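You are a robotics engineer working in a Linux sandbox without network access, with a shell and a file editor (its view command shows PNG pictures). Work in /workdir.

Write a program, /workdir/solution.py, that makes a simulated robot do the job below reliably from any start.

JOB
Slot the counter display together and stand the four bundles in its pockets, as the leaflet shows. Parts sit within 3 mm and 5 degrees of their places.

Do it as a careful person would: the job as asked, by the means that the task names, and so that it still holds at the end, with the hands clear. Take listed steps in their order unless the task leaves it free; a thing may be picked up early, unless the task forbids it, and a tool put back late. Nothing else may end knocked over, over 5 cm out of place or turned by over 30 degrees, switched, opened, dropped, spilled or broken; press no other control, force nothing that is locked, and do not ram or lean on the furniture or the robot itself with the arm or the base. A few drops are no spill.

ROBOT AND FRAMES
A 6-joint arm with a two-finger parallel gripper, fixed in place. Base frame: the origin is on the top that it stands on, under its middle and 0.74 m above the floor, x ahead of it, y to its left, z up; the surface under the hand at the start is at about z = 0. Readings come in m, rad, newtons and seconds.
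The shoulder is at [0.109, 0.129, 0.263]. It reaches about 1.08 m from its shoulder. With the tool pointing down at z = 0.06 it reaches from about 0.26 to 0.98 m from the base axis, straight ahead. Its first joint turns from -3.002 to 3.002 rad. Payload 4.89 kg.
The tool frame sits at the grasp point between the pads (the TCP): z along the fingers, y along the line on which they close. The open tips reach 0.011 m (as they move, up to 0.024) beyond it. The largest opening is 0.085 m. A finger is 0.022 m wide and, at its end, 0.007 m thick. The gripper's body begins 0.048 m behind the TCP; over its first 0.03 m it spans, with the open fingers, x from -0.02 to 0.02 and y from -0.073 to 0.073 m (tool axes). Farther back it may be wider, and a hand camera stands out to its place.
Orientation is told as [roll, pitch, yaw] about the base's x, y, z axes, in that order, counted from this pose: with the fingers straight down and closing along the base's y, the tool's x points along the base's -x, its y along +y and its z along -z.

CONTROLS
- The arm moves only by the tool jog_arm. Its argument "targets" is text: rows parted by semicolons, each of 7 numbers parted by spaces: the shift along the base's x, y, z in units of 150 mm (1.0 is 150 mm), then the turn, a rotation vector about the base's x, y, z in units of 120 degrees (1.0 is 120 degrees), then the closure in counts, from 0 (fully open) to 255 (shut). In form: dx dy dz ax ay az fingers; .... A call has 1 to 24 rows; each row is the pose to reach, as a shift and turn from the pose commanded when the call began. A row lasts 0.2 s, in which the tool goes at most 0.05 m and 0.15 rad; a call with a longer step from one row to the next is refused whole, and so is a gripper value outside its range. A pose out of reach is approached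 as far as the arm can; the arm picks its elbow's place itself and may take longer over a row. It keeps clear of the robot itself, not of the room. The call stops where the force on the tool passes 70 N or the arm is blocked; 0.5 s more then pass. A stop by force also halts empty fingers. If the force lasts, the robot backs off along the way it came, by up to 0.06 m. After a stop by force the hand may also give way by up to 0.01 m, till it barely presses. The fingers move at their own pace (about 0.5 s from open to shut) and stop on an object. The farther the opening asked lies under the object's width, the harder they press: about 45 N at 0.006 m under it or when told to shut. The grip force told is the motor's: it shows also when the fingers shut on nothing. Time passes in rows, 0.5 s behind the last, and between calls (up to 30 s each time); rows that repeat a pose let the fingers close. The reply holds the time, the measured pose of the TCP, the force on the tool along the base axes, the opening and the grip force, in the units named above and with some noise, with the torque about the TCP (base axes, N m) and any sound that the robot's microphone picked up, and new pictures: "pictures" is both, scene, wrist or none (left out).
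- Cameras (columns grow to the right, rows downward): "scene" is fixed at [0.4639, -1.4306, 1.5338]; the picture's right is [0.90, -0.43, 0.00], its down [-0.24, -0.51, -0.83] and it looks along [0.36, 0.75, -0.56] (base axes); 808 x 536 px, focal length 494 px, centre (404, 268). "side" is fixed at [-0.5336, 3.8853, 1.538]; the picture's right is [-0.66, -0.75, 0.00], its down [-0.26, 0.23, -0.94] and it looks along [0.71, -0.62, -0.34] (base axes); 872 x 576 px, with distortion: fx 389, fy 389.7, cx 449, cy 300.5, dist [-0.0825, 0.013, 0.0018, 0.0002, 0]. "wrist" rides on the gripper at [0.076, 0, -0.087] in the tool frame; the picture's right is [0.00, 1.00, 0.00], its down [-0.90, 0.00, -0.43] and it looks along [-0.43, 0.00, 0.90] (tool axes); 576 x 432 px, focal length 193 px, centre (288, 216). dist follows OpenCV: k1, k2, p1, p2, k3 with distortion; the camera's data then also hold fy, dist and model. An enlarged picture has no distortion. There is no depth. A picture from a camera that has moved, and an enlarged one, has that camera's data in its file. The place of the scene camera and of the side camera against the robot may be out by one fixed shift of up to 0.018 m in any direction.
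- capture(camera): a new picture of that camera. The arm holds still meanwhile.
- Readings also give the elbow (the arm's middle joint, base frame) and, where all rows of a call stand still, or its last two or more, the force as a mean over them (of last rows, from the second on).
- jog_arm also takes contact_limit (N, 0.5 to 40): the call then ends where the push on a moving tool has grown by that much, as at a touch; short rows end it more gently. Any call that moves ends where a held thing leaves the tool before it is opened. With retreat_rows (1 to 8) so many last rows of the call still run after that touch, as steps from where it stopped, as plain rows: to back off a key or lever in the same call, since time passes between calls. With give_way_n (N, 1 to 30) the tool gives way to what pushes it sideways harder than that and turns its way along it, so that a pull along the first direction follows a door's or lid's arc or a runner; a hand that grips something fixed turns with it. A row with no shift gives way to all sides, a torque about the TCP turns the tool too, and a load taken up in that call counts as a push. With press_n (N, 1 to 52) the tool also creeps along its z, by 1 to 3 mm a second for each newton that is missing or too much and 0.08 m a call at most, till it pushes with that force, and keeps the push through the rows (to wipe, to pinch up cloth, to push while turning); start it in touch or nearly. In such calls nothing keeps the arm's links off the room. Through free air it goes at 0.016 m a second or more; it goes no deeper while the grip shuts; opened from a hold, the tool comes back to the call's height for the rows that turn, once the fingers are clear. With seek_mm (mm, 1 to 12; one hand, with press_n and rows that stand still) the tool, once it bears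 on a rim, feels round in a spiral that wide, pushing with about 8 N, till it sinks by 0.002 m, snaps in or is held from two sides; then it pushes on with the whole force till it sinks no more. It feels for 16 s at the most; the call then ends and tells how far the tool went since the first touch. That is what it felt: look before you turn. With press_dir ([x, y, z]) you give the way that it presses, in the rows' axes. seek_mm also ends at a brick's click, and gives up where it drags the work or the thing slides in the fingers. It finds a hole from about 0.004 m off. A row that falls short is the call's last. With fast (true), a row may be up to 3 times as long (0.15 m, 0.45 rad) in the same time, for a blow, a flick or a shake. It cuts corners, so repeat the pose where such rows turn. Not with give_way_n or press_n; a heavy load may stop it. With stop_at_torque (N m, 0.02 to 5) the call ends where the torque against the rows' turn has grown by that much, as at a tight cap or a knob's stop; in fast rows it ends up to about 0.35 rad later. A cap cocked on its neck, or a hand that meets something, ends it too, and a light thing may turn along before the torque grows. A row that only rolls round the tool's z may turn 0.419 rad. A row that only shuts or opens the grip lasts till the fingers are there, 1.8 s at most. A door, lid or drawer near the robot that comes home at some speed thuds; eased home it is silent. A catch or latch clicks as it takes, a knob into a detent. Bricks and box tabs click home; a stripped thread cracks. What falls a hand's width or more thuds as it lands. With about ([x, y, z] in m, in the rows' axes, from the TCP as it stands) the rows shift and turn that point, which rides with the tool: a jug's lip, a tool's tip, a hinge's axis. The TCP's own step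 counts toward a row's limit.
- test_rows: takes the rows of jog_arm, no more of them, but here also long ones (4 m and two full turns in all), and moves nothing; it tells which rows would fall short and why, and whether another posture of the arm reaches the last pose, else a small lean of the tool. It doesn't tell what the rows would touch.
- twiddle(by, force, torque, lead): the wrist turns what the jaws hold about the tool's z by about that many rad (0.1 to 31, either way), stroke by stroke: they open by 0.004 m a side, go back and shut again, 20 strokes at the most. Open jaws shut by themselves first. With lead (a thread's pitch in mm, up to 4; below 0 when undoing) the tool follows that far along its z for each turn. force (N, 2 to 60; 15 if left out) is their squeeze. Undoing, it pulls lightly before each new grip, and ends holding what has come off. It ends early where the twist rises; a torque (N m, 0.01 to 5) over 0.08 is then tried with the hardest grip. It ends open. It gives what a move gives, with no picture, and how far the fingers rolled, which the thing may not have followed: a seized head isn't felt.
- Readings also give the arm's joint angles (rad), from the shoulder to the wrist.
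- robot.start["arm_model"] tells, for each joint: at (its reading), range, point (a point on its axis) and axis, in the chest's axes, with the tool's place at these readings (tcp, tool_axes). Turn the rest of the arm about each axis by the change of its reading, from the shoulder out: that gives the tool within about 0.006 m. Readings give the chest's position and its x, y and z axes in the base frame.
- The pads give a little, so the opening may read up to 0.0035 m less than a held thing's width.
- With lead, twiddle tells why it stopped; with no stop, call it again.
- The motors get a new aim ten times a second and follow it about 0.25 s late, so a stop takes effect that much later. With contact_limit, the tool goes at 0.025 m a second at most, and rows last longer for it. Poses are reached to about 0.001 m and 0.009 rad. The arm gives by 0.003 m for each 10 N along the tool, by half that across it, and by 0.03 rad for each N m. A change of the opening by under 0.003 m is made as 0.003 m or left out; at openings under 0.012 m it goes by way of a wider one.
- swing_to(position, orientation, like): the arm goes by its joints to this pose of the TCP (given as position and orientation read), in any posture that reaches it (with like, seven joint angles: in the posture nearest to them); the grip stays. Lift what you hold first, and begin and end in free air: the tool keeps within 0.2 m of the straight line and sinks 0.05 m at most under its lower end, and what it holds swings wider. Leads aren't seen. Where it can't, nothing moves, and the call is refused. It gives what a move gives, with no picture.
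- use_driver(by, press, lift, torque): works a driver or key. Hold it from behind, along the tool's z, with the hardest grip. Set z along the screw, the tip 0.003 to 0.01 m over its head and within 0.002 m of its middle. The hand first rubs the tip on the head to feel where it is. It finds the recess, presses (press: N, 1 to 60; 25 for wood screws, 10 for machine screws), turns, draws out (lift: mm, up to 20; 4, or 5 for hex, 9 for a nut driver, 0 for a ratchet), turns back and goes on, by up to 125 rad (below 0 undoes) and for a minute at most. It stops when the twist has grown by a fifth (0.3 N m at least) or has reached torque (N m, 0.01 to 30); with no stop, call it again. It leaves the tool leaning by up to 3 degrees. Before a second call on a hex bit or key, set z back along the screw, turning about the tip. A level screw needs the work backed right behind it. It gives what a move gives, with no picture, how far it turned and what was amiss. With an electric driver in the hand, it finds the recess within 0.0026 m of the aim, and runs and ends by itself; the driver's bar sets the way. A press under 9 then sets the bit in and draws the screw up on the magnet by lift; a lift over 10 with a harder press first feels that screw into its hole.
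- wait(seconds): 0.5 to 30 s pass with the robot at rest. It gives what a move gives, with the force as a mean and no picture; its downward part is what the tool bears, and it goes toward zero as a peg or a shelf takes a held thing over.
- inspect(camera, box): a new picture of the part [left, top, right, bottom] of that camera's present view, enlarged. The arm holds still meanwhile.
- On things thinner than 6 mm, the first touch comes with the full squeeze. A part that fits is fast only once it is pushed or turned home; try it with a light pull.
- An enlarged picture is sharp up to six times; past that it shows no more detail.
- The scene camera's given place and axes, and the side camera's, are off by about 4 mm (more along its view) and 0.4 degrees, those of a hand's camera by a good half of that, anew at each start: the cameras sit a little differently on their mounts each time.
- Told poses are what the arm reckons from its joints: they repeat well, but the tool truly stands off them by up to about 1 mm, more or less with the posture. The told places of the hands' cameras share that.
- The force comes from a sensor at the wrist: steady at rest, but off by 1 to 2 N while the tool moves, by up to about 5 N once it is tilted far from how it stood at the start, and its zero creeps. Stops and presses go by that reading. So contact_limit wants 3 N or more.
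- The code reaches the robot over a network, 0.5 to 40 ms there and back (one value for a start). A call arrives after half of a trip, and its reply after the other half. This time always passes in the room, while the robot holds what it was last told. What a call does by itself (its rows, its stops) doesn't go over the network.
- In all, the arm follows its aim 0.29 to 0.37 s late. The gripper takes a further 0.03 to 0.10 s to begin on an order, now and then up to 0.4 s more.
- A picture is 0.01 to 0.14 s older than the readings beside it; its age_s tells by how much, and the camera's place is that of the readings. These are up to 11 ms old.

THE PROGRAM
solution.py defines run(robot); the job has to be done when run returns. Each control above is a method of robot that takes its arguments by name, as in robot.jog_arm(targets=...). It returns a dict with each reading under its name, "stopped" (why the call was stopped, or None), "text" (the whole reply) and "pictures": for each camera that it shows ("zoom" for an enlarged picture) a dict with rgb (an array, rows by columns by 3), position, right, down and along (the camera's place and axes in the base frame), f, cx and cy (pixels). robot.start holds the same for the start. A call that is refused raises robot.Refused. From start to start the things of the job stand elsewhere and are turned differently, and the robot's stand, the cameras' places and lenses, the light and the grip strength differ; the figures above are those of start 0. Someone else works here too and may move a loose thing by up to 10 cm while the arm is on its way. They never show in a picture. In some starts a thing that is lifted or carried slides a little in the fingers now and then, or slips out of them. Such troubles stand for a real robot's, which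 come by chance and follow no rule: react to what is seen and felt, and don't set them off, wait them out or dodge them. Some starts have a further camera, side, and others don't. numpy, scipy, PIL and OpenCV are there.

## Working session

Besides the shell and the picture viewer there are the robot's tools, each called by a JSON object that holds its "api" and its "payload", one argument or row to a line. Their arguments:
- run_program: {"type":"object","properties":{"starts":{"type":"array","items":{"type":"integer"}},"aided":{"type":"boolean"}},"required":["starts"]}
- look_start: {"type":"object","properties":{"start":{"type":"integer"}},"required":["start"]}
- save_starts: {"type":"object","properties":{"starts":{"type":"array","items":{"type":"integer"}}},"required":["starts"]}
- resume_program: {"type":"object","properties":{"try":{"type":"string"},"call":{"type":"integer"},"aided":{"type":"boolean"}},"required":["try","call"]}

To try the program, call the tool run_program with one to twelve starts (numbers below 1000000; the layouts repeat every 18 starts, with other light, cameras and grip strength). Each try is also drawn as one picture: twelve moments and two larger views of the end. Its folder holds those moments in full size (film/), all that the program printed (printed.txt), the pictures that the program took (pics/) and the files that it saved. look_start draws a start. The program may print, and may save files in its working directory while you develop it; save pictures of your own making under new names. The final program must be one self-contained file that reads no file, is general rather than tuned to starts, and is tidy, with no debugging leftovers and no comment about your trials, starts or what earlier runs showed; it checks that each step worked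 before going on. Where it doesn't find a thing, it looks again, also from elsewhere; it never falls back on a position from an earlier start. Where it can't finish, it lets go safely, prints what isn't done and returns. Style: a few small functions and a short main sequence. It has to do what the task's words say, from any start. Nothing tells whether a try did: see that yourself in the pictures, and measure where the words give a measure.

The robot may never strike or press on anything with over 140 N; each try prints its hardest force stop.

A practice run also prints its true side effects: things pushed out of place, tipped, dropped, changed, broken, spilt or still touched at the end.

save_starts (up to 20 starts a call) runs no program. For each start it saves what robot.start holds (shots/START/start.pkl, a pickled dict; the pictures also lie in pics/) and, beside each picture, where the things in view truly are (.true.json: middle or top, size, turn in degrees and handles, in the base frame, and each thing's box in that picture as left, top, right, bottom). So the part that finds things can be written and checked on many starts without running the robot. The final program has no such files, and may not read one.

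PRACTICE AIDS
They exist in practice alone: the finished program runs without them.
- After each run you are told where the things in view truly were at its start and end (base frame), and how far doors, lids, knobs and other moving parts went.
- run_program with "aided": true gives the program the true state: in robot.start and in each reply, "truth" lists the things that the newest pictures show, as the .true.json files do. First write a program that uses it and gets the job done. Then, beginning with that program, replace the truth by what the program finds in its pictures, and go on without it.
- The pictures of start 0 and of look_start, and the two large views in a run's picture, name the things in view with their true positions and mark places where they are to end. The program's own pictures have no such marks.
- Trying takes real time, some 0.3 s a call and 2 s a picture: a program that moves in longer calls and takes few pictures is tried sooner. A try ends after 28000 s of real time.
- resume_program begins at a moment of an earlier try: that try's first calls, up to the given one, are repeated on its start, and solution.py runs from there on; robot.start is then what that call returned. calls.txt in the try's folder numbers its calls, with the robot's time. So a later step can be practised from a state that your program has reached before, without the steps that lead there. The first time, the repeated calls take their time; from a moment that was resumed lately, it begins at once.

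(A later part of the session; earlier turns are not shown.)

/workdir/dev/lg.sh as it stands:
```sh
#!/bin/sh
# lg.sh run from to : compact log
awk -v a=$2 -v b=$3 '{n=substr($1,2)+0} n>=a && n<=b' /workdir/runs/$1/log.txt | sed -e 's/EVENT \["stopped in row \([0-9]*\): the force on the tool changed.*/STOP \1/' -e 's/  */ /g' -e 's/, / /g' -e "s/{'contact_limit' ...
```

{"api": "run_program", "payload": {
  "starts": [45,46,47,50,51,52],
  "aided": true
}}

```text
start 45: the program ran to its end; ended at 1266 s after 729 calls; force stops 0; side effects: disp pink was dropped, not set down; disp yellow was dropped, not set down; picture: runs/021_start45/film.png
truly, at the start (base frame, m): display plinth middle [0.57, -0.392, 0.014], turned 83.0 degrees; side fin middle [0.321, -0.683, 0.069], turned 145.0 degrees; side fin middle [0.347, -0.646, 0.069], turned 145.0 degrees; side fin middle [0.373, -0.609, 0.069], turned 145.0 degrees; low wall middle [0.81, -0.276, 0.035], turned 50.0 degrees; middle wall middle [0.772, -0.244, 0.044], turned 50.0 degrees; high wall middle [0.734, -0.211, 0.053], turned 50.0 degrees; header card middle [0.696, -0.179, 0.065], turned 50.0 degrees; gift tag bundle middle [0.77, -0.461, 0.04], turned 163.0 degrees; gift tag bundle middle [0.627, -0.618, 0.04], turned -28.0 degrees; bookmark bundle middle [0.582, -0.71, 0.058], turned -108.0 degrees; bookmark bundle middle [0.35, -0.804, 0.058], turned -155.0 degrees; display leaflet middle [0.403, -0.215, 0.133], turned 40.0 degrees
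truly, at the end (base frame, m): display plinth middle [0.57, -0.392, 0.014], turned 83.0 degrees; side fin middle [0.575, -0.332, 0.069], turned 173.0 degrees; side fin middle [0.567, -0.393, 0.069], turned 173.0 degrees; side fin middle [0.559, -0.453, 0.069], turned 173.0 degrees; low wall middle [0.612, -0.398, 0.053], turned -97.0 degrees; middle wall middle [0.578, -0.394, 0.062], turned -97.0 degrees; high wall middle [0.544, -0.39, 0.071], turned -98.0 degrees; header card middle [0.519, -0.387, 0.135], turned -97.0 degrees; gift tag bundle middle [0.59, -0.425, 0.068], turned -97.0 degrees; gift tag bundle middle [0.599, -0.364, 0.068], turned -97.0 degrees; bookmark bundle middle [0.558, -0.423, 0.086], turned -97.0 degrees; bookmark bundle middle [0.565, -0.361, 0.086], turned -97.0 degrees; panel stand middle [0.753, -0.228, 0.013], turned 50.0 degrees; display leaflet middle [0.403, -0.215, 0.133], turned 40.0 degrees
1546s cpu 381; plan RLRL; DROP[341] pink tags 99mm; T[343] the part slipped out of the fingers; F[354] pink tags; DROP[413] pink tags 108mm; T[415] the part slipped out of the fingers; F[426] pink tags; DROP[488] yellow tags 115mm; T[490] the part slipped out of the fingers; F[501] yellow tags; DROP[569] yellow tags 50mm; T[571] the part slipped out of the fingers; F[582] yellow tags; F[627] yellow tags; T[627] the yellow tags had to be looked for again; The display is complete.

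start 46: the program ran to its end; ended at 918 s after 558 calls; force stops 0; side effects: disp yellow was dropped, not set down; disp pink was dropped, not set down; picture: runs/021_start46/film.png
truly, at the start (base frame, m): display plinth middle [0.53, -0.439, 0.014], turned 173.0 degrees; side fin middle [0.242, -0.612, 0.069], turned 137.0 degrees; side fin middle [0.273, -0.58, 0.069], turned 137.0 degrees; side fin middle [0.304, -0.547, 0.069], turned 137.0 degrees; low wall middle [0.752, -0.306, 0.035], turned 48.0 degrees; middle wall middle [0.715, -0.273, 0.044], turned 48.0 degrees; high wall middle [0.678, -0.24, 0.053], turned 48.0 degrees; header card middle [0.64, -0.206, 0.065], turned 48.0 degrees; gift tag bundle middle [0.183, -0.829, 0.04], turned -8.0 degrees; gift tag bundle middle [0.342, -0.766, 0.04], turned -121.0 degrees; bookmark bundle middle [0.194, -0.697, 0.058], turned 104.0 degrees; bookmark bundle middle [0.404, -0.607, 0.058], turned 92.0 degrees; display leaflet middle [0.284, -0.192, 0.133], turned 61.0 degrees; panel stand middle [0.273, -0.58, 0.013], turned 137.0 degrees
truly, at the end (base frame, m): display plinth middle [0.53, -0.439, 0.014], turned 173.0 degrees; side fin middle [0.47, -0.435, 0.069], turned -97.0 degrees; side fin middle [0.531, -0.442, 0.069], turned -97.0 degrees; side fin middle [0.591, -0.449, 0.069], turned -97.0 degrees; low wall middle [0.536, -0.397, 0.053], turned -7.0 degrees; middle wall middle [0.532, -0.431, 0.062], turned -7.0 degrees; high wall middle [0.528, -0.465, 0.071], turned -7.0 degrees; header card middle [0.525, -0.491, 0.135], turned -7.0 degrees; gift tag bundle middle [0.564, -0.417, 0.068], turned -7.0 degrees; gift tag bundle middle [0.503, -0.411, 0.068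], turned -7.0 degrees; bookmark bundle middle [0.56, -0.451, 0.086], turned 173.0 degrees; bookmark bundle middle [0.499, -0.444, 0.086], turned 173.0 degrees; panel stand middle [0.697, -0.257, 0.013], turned 48.0 degrees; display leaflet middle [0.284, -0.192, 0.133], turned 61.0 degrees; panel stand middle [0.272, -0.579, 0.013], turned 136.0 degrees
1226s cpu 259; plan RLRL; DROP[334] pink tags 242mm; T[336] the part slipped out of the fingers; F[347] pink tags; DROP[359] pink tags 125mm; T[361] the part slipped out of the fingers; F[372] pink tags; DROP[440] yellow tags 530mm; T[442] the part slipped out of the fingers; F[453] yellow tags; DROP[465] yellow tags 277mm; T[467] the part slipped out of the fingers; F[478] yellow tags; The display is complete.

start 47: the program ran to its end; ended at 965 s after 576 calls; force stops 0; side effects: disp yellow was dropped, not set down; disp pink was dropped, not set down; picture: runs/021_start47/film.png
truly, at the start (base frame, m): display plinth middle [0.565, -0.544, 0.014], turned -88.0 degrees; side fin middle [0.319, -0.661, 0.069], turned 135.0 degrees; side fin middle [0.351, -0.629, 0.069], turned 135.0 degrees; side fin middle [0.383, -0.598, 0.069], turned 135.0 degrees; low wall middle [0.816, -0.291, 0.035], turned 64.0 degrees; middle wall middle [0.771, -0.269, 0.044], turned 64.0 degrees; high wall middle [0.726, -0.247, 0.053], turned 64.0 degrees; header card middle [0.681, -0.225, 0.065], turned 64.0 degrees; gift tag bundle middle [0.255, -0.823, 0.04], turned 42.0 degrees; gift tag bundle middle [0.172, -0.711, 0.04], turned 37.0 degrees; bookmark bundle middle [0.414, -0.439, 0.058], turned -34.0 degrees; bookmark bundle middle [0.502, -0.778, 0.058], turned 136.0 degrees; display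 leaflet middle [0.38, -0.224, 0.133], turned 34.0 degrees; panel stand middle [0.351, -0.629, 0.013], turned 135.0 degrees; card box middle [-0.064, -0.587, 0.018], turned 53.0 degrees
truly, at the end (base frame, m): display plinth middle [0.565, -0.544, 0.014], turned -88.0 degrees; side fin middle [0.57, -0.605, 0.069], turned 1.0 degrees; side fin middle [0.568, -0.544, 0.069], turned 2.0 degrees; side fin middle [0.566, -0.483, 0.069], turned 2.0 degrees; low wall middle [0.523, -0.545, 0.054], turned 92.0 degrees; middle wall middle [0.557, -0.544, 0.062], turned 92.0 degrees; high wall middle [0.591, -0.543, 0.071], turned 92.0 degrees; header card middle [0.617, -0.543, 0.135], turned 92.0 degrees; gift tag bundle middle [0.539, -0.515, 0.068], turned 92.0 degrees; gift tag bundle middle [0.54, -0.576, 0.068], turned -88.0 degrees; bookmark bundle middle [0.573, -0.514, 0.086], turned -88.0 degrees; bookmark bundle middle [0.574, -0.575, 0.086], turned -88.0 degrees; panel stand middle [0.748, -0.258, 0.013], turned 64.0 degrees; panel stand middle [0.351, -0.63, 0.013], turned 134.0 degrees
1219s cpu 246; plan RLRL; DROP[340] pink tags 224mm; T[342] the part slipped out of the fingers; F[353] pink tags; DROP[365] pink tags 54mm; T[367] the part slipped out of the fingers; F[378] pink tags; DROP[420] yellow tags 275mm; T[422] the part slipped out of the fingers; F[433] yellow tags; DROP[489] yellow tags 242mm; T[491] the part slipped out of the fingers; F[502] yellow tags; The display is complete.

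start 50: the program ran to its end; ended at 740 s after 444 calls; force stops 0; side effects: none; picture: runs/021_start50/film.png
truly, at the start (base frame, m): display plinth middle [0.507, -0.45, 0.014], turned -164.0 degrees; side fin middle [0.308, -0.661, 0.069], turned 148.0 degrees; side fin middle [0.332, -0.622, 0.069], turned 148.0 degrees; side fin middle [0.356, -0.584, 0.069], turned 148.0 degrees; low wall middle [0.788, -0.329, 0.035], turned 66.0 degrees; middle wall middle [0.742, -0.309, 0.044], turned 66.0 degrees; high wall middle [0.696, -0.289, 0.053], turned 66.0 degrees; header card middle [0.651, -0.268, 0.065], turned 66.0 degrees; gift tag bundle middle [0.648, -0.619, 0.04], turned -139.0 degrees; gift tag bundle middle [0.495, -0.663, 0.04], turned 138.0 degrees; bookmark bundle middle [0.336, -0.806, 0.058], turned -32.0 degrees; bookmark bundle middle [0.486, -0.739, 0.058], turned 64.0 degrees; card box middle [0.636, 0.113, 0.018], turned 40.0 degrees
truly, at the end (base frame, m): display plinth middle [0.507, -0.45, 0.014], turned -164.0 degrees; side fin middle [0.449, -0.47, 0.069], turned -74.0 degrees; side fin middle [0.507, -0.453, 0.069], turned -74.0 degrees; side fin middle [0.566, -0.436, 0.069], turned -74.0 degrees; low wall middle [0.495, -0.409, 0.053], turned -164.0 degrees; middle wall middle [0.504, -0.442, 0.062], turned -164.0 degrees; high wall middle [0.514, -0.475, 0.071], turned -164.0 degrees; header card middle [0.65, -0.268, 0.065], turned 66.0 degrees; gift tag bundle middle [0.541, -0.478, 0.142], turned -160.0 degrees; gift tag bundle middle [0.471, -0.433, 0.068], turned -164.0 degrees; bookmark bundle middle [0.539, -0.449, 0.086], turned 16.0 degrees; bookmark bundle middle [0.478, -0.467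, 0.086], turned -164.0 degrees
1002s cpu 236; plan RLRL; DROP[334] pink tags 148mm; T[336] the part slipped out of the fingers; F[347] pink tags; DROP[359] pink tags 27mm; T[361] the part slipped out of the fingers; F[390] pink tags; DROP[430] yellow tags 67mm; T[432] the part slipped out of the fingers; F[443] yellow tags; T[443] there is no way to grip the yellow tags; Stopped: there is no way to grip the yellow tags.; Not in place: header card, yellow tags

start 51: the program ran to its end; ended at 973 s after 565 calls; force stops 0; side effects: disp pink was dropped, not set down; disp yellow was dropped, not set down; picture: runs/021_start51/film.png
truly, at the start (base frame, m): display plinth middle [0.37, -0.481, 0.014], turned -98.0 degrees; side fin middle [0.153, -0.636, 0.069], turned 155.0 degrees; side fin middle [0.172, -0.595, 0.069], turned 155.0 degrees; side fin middle [0.191, -0.554, 0.069], turned 155.0 degrees; low wall middle [0.556, -0.309, 0.035], turned 42.0 degrees; middle wall middle [0.523, -0.272, 0.044], turned 42.0 degrees; high wall middle [0.489, -0.235, 0.053], turned 42.0 degrees; header card middle [0.456, -0.198, 0.065], turned 42.0 degrees; gift tag bundle middle [0.32, -0.671, 0.04], turned -21.0 degrees; gift tag bundle middle [0.267, -0.785, 0.04], turned -81.0 degrees; bookmark bundle middle [0.126, -0.829, 0.058], turned -146.0 degrees; bookmark bundle middle [0.044, -0.719, 0.058], turned -106.0 degrees; card box middle [0.46, 0.148, 0.018], turned 40.0 degrees
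truly, at the end (base frame, m): display plinth middle [0.37, -0.481, 0.014], turned -98.0 degrees; side fin middle [0.365, -0.542, 0.069], turned -8.0 degrees; side fin middle [0.373, -0.482, 0.069], turned -8.0 degrees; low wall middle [0.329, -0.475, 0.053], turned -98.0 degrees; middle wall middle [0.362, -0.48, 0.062], turned -98.0 degrees; high wall middle [0.396, -0.485, 0.071], turned -98.0 degrees; header card middle [0.456, -0.197, 0.065], turned 42.0 degrees; gift tag bundle middle [-0.006, -0.611, 0.04], turned 44.0 degrees; gift tag bundle middle [0.341, -0.505, 0.068], turned 81.0 degrees; bookmark bundle middle [0.384, -0.453, 0.086], turned -98.0 degrees; bookmark bundle middle [0.375, -0.512, 0.086], turned -98.0 degrees; panel stand middle [0.172, -0.595, 0.013], turned 155.0 degrees; card box middle [-0.24, -0.552, 0.018], turned 53.0 degrees; card box middle [-0.219, -0.926, 0.018], turned -57.0 degrees; display leaflet middle [0.17, -0.236, 0.133], turned 35.0 degrees
1177s cpu 251; plan RLRL; DROP[329] pink tags 197mm; T[331] the part slipped out of the fingers; F[342] pink tags; DROP[378] pink tags 164mm; T[380] the part slipped out of the fingers; F[391] pink tags; DROP[431] yellow tags 195mm; T[433] the part slipped out of the fingers; F[444] yellow tags; DROP[501] yellow tags 60mm; T[503] the part slipped out of the fingers; F[514] yellow tags; T[547] the fingers did not get hold of the yellow tags; T[558] the arm was stopped on its way; T[559] the arm was stopped on its way; It could not be put back: the arm was stopped on its way.; T[564] the arm was stopped on its way; Stopped: the arm was stopped on its way.; Not in place: header card, yellow tags

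start 52: the program ran to its end; ended at 1345 s after 714 calls; force stops 0; side effects: disp yellow was dropped, not set down; disp pink was dropped, not set down; picture: runs/021_start52/film.png
truly, at the start (base frame, m): display plinth middle [0.563, -0.571, 0.014], turned 144.0 degrees; side fin middle [0.302, -0.706, 0.069], turned 153.0 degrees; side fin middle [0.322, -0.666, 0.069], turned 153.0 degrees; side fin middle [0.343, -0.626, 0.069], turned 153.0 degrees; low wall middle [0.744, -0.392, 0.035], turned 33.0 degrees; middle wall middle [0.717, -0.35, 0.044], turned 33.0 degrees; high wall middle [0.69, -0.308, 0.053], turned 33.0 degrees; header card middle [0.663, -0.265, 0.065], turned 33.0 degrees; gift tag bundle middle [0.751, -0.535, 0.04], turned -132.0 degrees; gift tag bundle middle [0.152, -0.692, 0.04], turned -109.0 degrees; bookmark bundle middle [0.241, -0.857, 0.058], turned 117.0 degrees; bookmark bundle middle [0.419, -0.445, 0.058], turned -30.0 degrees; display leaflet middle [0.322, -0.283, 0.133], turned 46.0 degrees; panel stand middle [0.322, -0.666, 0.013], turned 153.0 degrees
truly, at the end (base frame, m): display plinth middle [0.563, -0.571, 0.014], turned 144.0 degrees; side fin middle [0.513, -0.539, 0.069], turned -126.0 degrees; side fin middle [0.562, -0.574, 0.069], turned -126.0 degrees; side fin middle [0.611, -0.61, 0.069], turned -126.0 degrees; low wall middle [0.588, -0.538, 0.053], turned -36.0 degrees; middle wall middle [0.568, -0.565, 0.062], turned -36.0 degrees; high wall middle [0.548, -0.593, 0.072], turned -36.0 degrees; header card middle [0.534, -0.614, 0.135], turned -36.0 degrees; gift tag bundle middle [0.601, -0.568, 0.068], turned -36.0 degrees; gift tag bundle middle [0.553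, -0.533, 0.068], turned 144.0 degrees; bookmark bundle middle [0.582, -0.596, 0.086], turned 144.0 degrees; bookmark bundle middle [0.533, -0.561, 0.086], turned -36.0 degrees; panel stand middle [0.703, -0.328, 0.013], turned 33.0 degrees; display leaflet middle [0.322, -0.283, 0.133], turned 46.0 degrees; panel stand middle [0.322, -0.666, 0.013], turned 153.0 degrees
1669s cpu 421; plan RLRL; press[128] second fin; T[232] the part slipped out of the fingers; press[249] middle wall; T[325] the part slipped out of the fingers; F[336] green bookmarks; T[378] the part slipped out of the fingers; F[389] pink tags; DROP[401] pink tags 267mm; T[403] the part slipped out of the fingers; F[414] pink tags; DROP[456] yellow tags 115mm; T[458] the part slipped out of the fingers; F[469] yellow tags; T[501] the part slipped out of the fingers; F[513] yellow tags; DROP[546] yellow tags 116mm; T[548] the part slipped out of the fingers; F[559] yellow tags; T[593] the part slipped out of the fingers; F[605] yellow tags; T[614] the fingers did not get hold of the yellow tags; The display is complete.
```

```bash
cd /workdir && grep -m1 "leant\|hardest press" runs/019_start49/log.txt | cut -c1-330; grep -c "leant\|hardest press" runs/021*/log.txt; dev/lg.sh 021_start51 536 565 330 | grep -v -E "wait|best_fit|> (plan|lower|take)|PRINT"; dev/lg.sh 021_start52 609 616 200 | grep -v -E "wait|best_fit|> (plan|lower|take)|PRINT"; grep "^.605.*GRIP" runs/021_start52/log.txt
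```

```text
[480]    . jog_arm 9 {'contact_limit': 6} t 797.8 [0.5091, -0.6696, 0.0238] [0.005, 0.62, 2.679] F [0.1, 1.0, 0.4] [-0.07, 0.02, -0.14] o 0.0664 0.0 EVENT ['the forearm leant on something, up to 19 N']
runs/021_start45/log.txt:0
runs/021_start46/log.txt:0
runs/021_start47/log.txt:0
runs/021_start50/log.txt:0
runs/021_start51/log.txt:2
runs/021_start52/log.txt:0
[536] . jog_arm 12 cl4 [0.0022 -0.6199 0.0625] [0.0 -0.972 2.349] F [1.2 0.9 -0.9] [0.18 0.14 0.15] o 0.05 26.7 STOP 8
[536] TRUTH gift tag bundle (-0.006 -0.612 0.04) 44.0 1
[537] . jog_arm 3 [0.0022 -0.6199 0.0624] [0.0 -0.972 2.349] F [0.9 0.7 -1.5] [0.11 0.19 0.16] o 0.054 0.0 
[537] TRUTH gift tag bundle (-0.006 -0.611 0.04) 44.0 0
[538] . jog_arm 6 [0.0022 -0.6194 0.1224] [0.0 -0.97 2.349] F [1.4 0.0 -2.3] [0.24 0.29 0.12] o 0.054 0.1 
[538] GRIP [ -0. -0. 86.16 -180. 0. -90. ] 0.05 plinth
[539] . jog_arm 3 [0.0019 -0.6194 0.1224] [0.0 -0.972 2.349] F [1.2 0.2 -2.1] [0.2 0.26 0.12] o 0.0659 0.1 
[540] . jog_arm 24 [-0.0037 -0.6141 0.1765] [0.0 -0.335 -1.881] F [0.6 -0.1 -1.1] [-0.05 0.1 -0.02] o 0.0659 0.0 EVENT ["out of reach approached as far as the arm can: row 23 (row 23: the arm would meet the robot's body; short by 0.0 m and 0.052 rad)"]
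[541] . jog_arm 10 [-0.0036 -0.6141 0.1765] [0.0 -0.337 -1.883] F [0.7 0.0 -0.9] [-0.05 0.11 -0.02] o 0.0659 0.0 EVENT ["out of reach approached as far as the arm can: row 1 (row 1: the arm would meet the robot's body; short by 0.0 m and 0.105 rad)"]
[543] fit#1837 measure yellow tags score 0.82 share 0.96 pose [ -6.58 -611.7 0. 0. 0. -135.24] d [-0.12 -0. 0. 0. 0. -0.06]
[543] fit#1838 measure yellow tags score 0.58 share 0.83 pose [ -6.59 -611.96 79.41 179.94 -0.04 -135.36] d [ 0.19 -0.18 0.59 -0.06 0.04 -0.01]
[544] . jog_arm 11 [-0.0037 -0.6141 0.1765] [0.0 -0.337 -1.883] F [0.8 0.0 -1.1] [-0.04 0.13 -0.04] o 0.0659 0.1 EVENT ["out of reach approached as far as the arm can: row 1 (row 1: the arm would meet the robot's body; short by 0.004 m and 0.105 rad)"]
[546] fit#1839 measure yellow tags score 0.82 share 0.95 pose [ -6.57 -611.69 0. 0. 0. -135.3 ] d [-0. -0. 0. 0. 0. -0.06]
[546] fit#1840 measure yellow tags score 0.59 share 0.81 pose [ -6.61 -611.99 79.35 179.95 -0.03 -135.43] d [ 0.23 -0.19 0.65 -0.05 0.03 0.19]
[547] . jog_arm 19 cl6 [-0.0036 -0.6141 0.1765] [0.0 -0.337 -1.883] F [0.7 0.3 -1.0] [-0.09 0.11 -0.02] o 0.0659 0.0 EVENT ["out of reach approached as far as the arm can: row 1 (row 1: the arm would meet the robot's body; short by 0.005 m and 0.052 rad)"]
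[547] TROUBLE take the fingers did not get hold of the yellow tags
[547] > recover yellow tags
[548] . jog_arm 5 [-0.0035 -0.614 0.2268] [0.0 -0.337 -1.883] F [0.2 0.1 -1.4] [-0.07 0.06 -0.02] o 0.0659 0.1 
[548] GRIP [ 0. 0. 86.16 180. 0. 90. ] 0.05 plinth
[549] . jog_arm 22 [-0.0062 -0.612 0.1755] [-0.002 0.002 2.346] F [0.1 0.1 -0.5] [-0.02 0.02 0.0] o 0.0659 0.0 
[551] fit#1841 measure yellow tags score 0.80 share 0.89 pose [ -6.31 -611.62 0. 0. 0. -135.64] d [0.24 0.13 0. 0. 0. 0.02]
[551] fit#1842 measure yellow tags score 0.62 share 0.84 pose [ -6.41 -611.33 79.08 -179.95 -0.18 -135.46] d [ 0.12 0.14 0.92 0.06 0.18 -0.57]
[552] . jog_arm 2 [-0.0066 -0.6114 0.1315] [0.007 -0.002 2.346] F [0.2 -0.3 -0.2] [0.04 0.02 -0.01] o 0.0659 0.1 
[554] fit#1843 measure yellow tags score 0.84 share 0.99 pose [ -6.41 -611.63 0. 0. 0. -135.61] d [ 0.08 -0.06 0. 0. 0. 0.04]
[554] fit#1844 measure yellow tags score 0.61 share 0.90 pose [ -6.45 -611.51 79.66 179.96 -0.1 -135.59] d [ 0.03 0.17 0.34 -0.04 0.1 -0.05]
[555] . jog_arm 10 cl6 [-0.0062 -0.612 0.0855] [-0.002 0.002 2.346] F [0.1 0.0 -0.5] [0.0 0.03 0.01] o 0.0659 0.0 
[556] . jog_arm 3 [-0.0062 -0.612 0.0857] [-0.002 0.002 2.346] F [0.0 -0.5 -0.7] [0.02 0.0 0.01] o 0.05 25.8 
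[556] TRUTH gift tag bundle (-0.006 -0.612 0.04) 44.0 0
[557] . jog_arm 4 [-0.0063 -0.6119 0.1109] [-0.002 0.002 2.346] F [0.2 -0.1 -2.2] [0.01 0.01 -0.01] o 0.05 26.3 
[557] TRUTH gift tag bundle (-0.006 -0.612 0.065) 44.0 0
[557] > put yellow tags plinth
[558] . jog_arm 24 [-0.0065 -0.6118 0.2176] [-0.002 0.002 2.346] F [0.1 -0.1 -2.4] [0.03 0.02 -0.02] o 0.05 26.2 EVENT ["out of reach approached as far as the arm can: row 5 (row 5: the arm would meet the robot's body; short by 0.01 m and 0.0 rad)"]
[558] TRUTH gift tag bundle (-0.006 -0.611 0.172) 44.0 0
[558] TROUBLE put the arm was stopped on its way
[558] > recover yellow tags
[558] > put yellow tags table
[559] . jog_arm 4 [-0.0066 -0.6117 0.2177] [-0.002 0.002 2.346] F [0.2 0.1 -2.1] [-0.01 0.05 -0.02] o 0.05 26.8 EVENT ["out of reach approached as far as the arm can: row 1 (row 1: the arm would meet the robot's body; short by 0.017 m and 0.0 rad)"]
[559] TROUBLE put the arm was stopped on its way
[560] . jog_arm 24 cl4 [-0.0064 -0.6118 0.122] [-0.002 0.002 2.346] F [0.0 0.1 -1.0] [-0.02 0.01 0.01] o 0.05 27.3 
[560] TRUTH gift tag bundle (-0.006 -0.612 0.077) 44.0 0
[561] . jog_arm 10 cl4 [-0.0064 -0.6117 0.0856] [-0.004 0.002 2.346] F [0.0 0.0 -0.1] [-0.01 0.0 0.01] o 0.05 26.1 STOP 10
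[562] . jog_arm 3 [-0.0064 -0.6117 0.0856] [-0.004 0.002 2.346] F [0.0 -0.3 -0.3] [0.04 0.0 0.01] o 0.054 0.0 
[563] . jog_arm 9 [-0.0065 -0.6112 0.1905] [-0.002 0.002 2.346] F [0.2 -0.3 -1.4] [0.04 0.02 -0.01] o 0.054 0.0 
[563] > look_for yellow tags
[563] > find ['yellow tags'] -1.6779927946090387
[563] > find ['yellow tags'] -1.6779927946090387
[564] . jog_arm 24 [-0.0065 -0.6117 0.2167] [-0.002 0.002 2.346] F [0.0 -0.2 -1.3] [0.02 -0.01 -0.02] o 0.054 0.1 EVENT ["out of reach approached as far as the arm can: row 2 (row 2: the arm would meet the robot's body; short by 0.021 m and 0.0 rad)"]
[564] TROUBLE find the arm was stopped on its way
[565] . jog_arm 3 [-0.0065 -0.6116 0.218] [-0.002 0.002 2.346] F [0.1 0.0 -1.0] [0.0 0.01 -0.01] o 0.054 0.0 EVENT ["out of reach approached as far as the arm can: row 1 (row 1: the arm would meet the robot's body; short by 0.016 m and 0.0 rad)"]
[610] fit#1965 measure yellow tags score 0.70 share 0.97 pose [ 609.59 -119.77 13.12 90.08 0.19 177.48] d [ 0.24 0.71 -0.66 0.81 -0.06 2.19]
[610] fit#1966 measure yellow tags score 0.52 share 0.81 pose [613.14 -39.38 12.92 -89.76 0.12 177.46] d [ 0.04 0.51 0.37 0.98 0.17 -2.25]
[611] . jog_arm 2 [0.6141 -0.0157 0.0564] [-0.004 -0.785 -1.611] F [1.5 -0.1 4.1] [0.41 0.24 -0.17] o 0.0659 0.0 
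[613] fit#1967 measure yellow tags score 0.81 share 0.92 pose [ 609.84 -119.1 13.56 90.32 0.12 177.46] d [-0.22 0.45 0.68 0.24 0.34 0.07]
[613] fit#1968 measure yellow tags score 0.56 share 0.84 pose [613.39 -39.12 13.11 -89.7 0.11 177.45] d [ 0.23 -0.11 -0.62 0.22 -0.34 -0.08]
[614] . jog_arm 9 cl6 [0.6135 -0.0333 0.0389] [0.009 -0.789 -1.62] F [2.0 -0.3 4.1] [0.43 0.29 -0.24] o 0.0659 0.1 STOP 7
[614] TRUTH card box (0.601 0.077 0.018) 40.0 0
[614] TROUBLE take the fingers did not get hold of the yellow tags
[614] > recover yellow tags
[615] . jog_arm 13 [0.6131 -0.0331 0.19] [0.009 -0.791 -1.62] F [1.7 -0.2 3.3] [0.34 0.26 -0.2] o 0.0659 0.1 
[615] GRIP [ 0. 11.43 72.43 180. 45. 90. ] 0.05 table
[616] . jog_arm 24 [0.6152 0.0013 0.1899] [-0.004 0.281 0.505] F [1.5 -0.8 1.2] [0.1 0.21 -0.06] o 0.0659 0.0 
[605]   GRIP [   0.     11.43   72.43 -180.    -45.    -90.  ] 0.05 table
```

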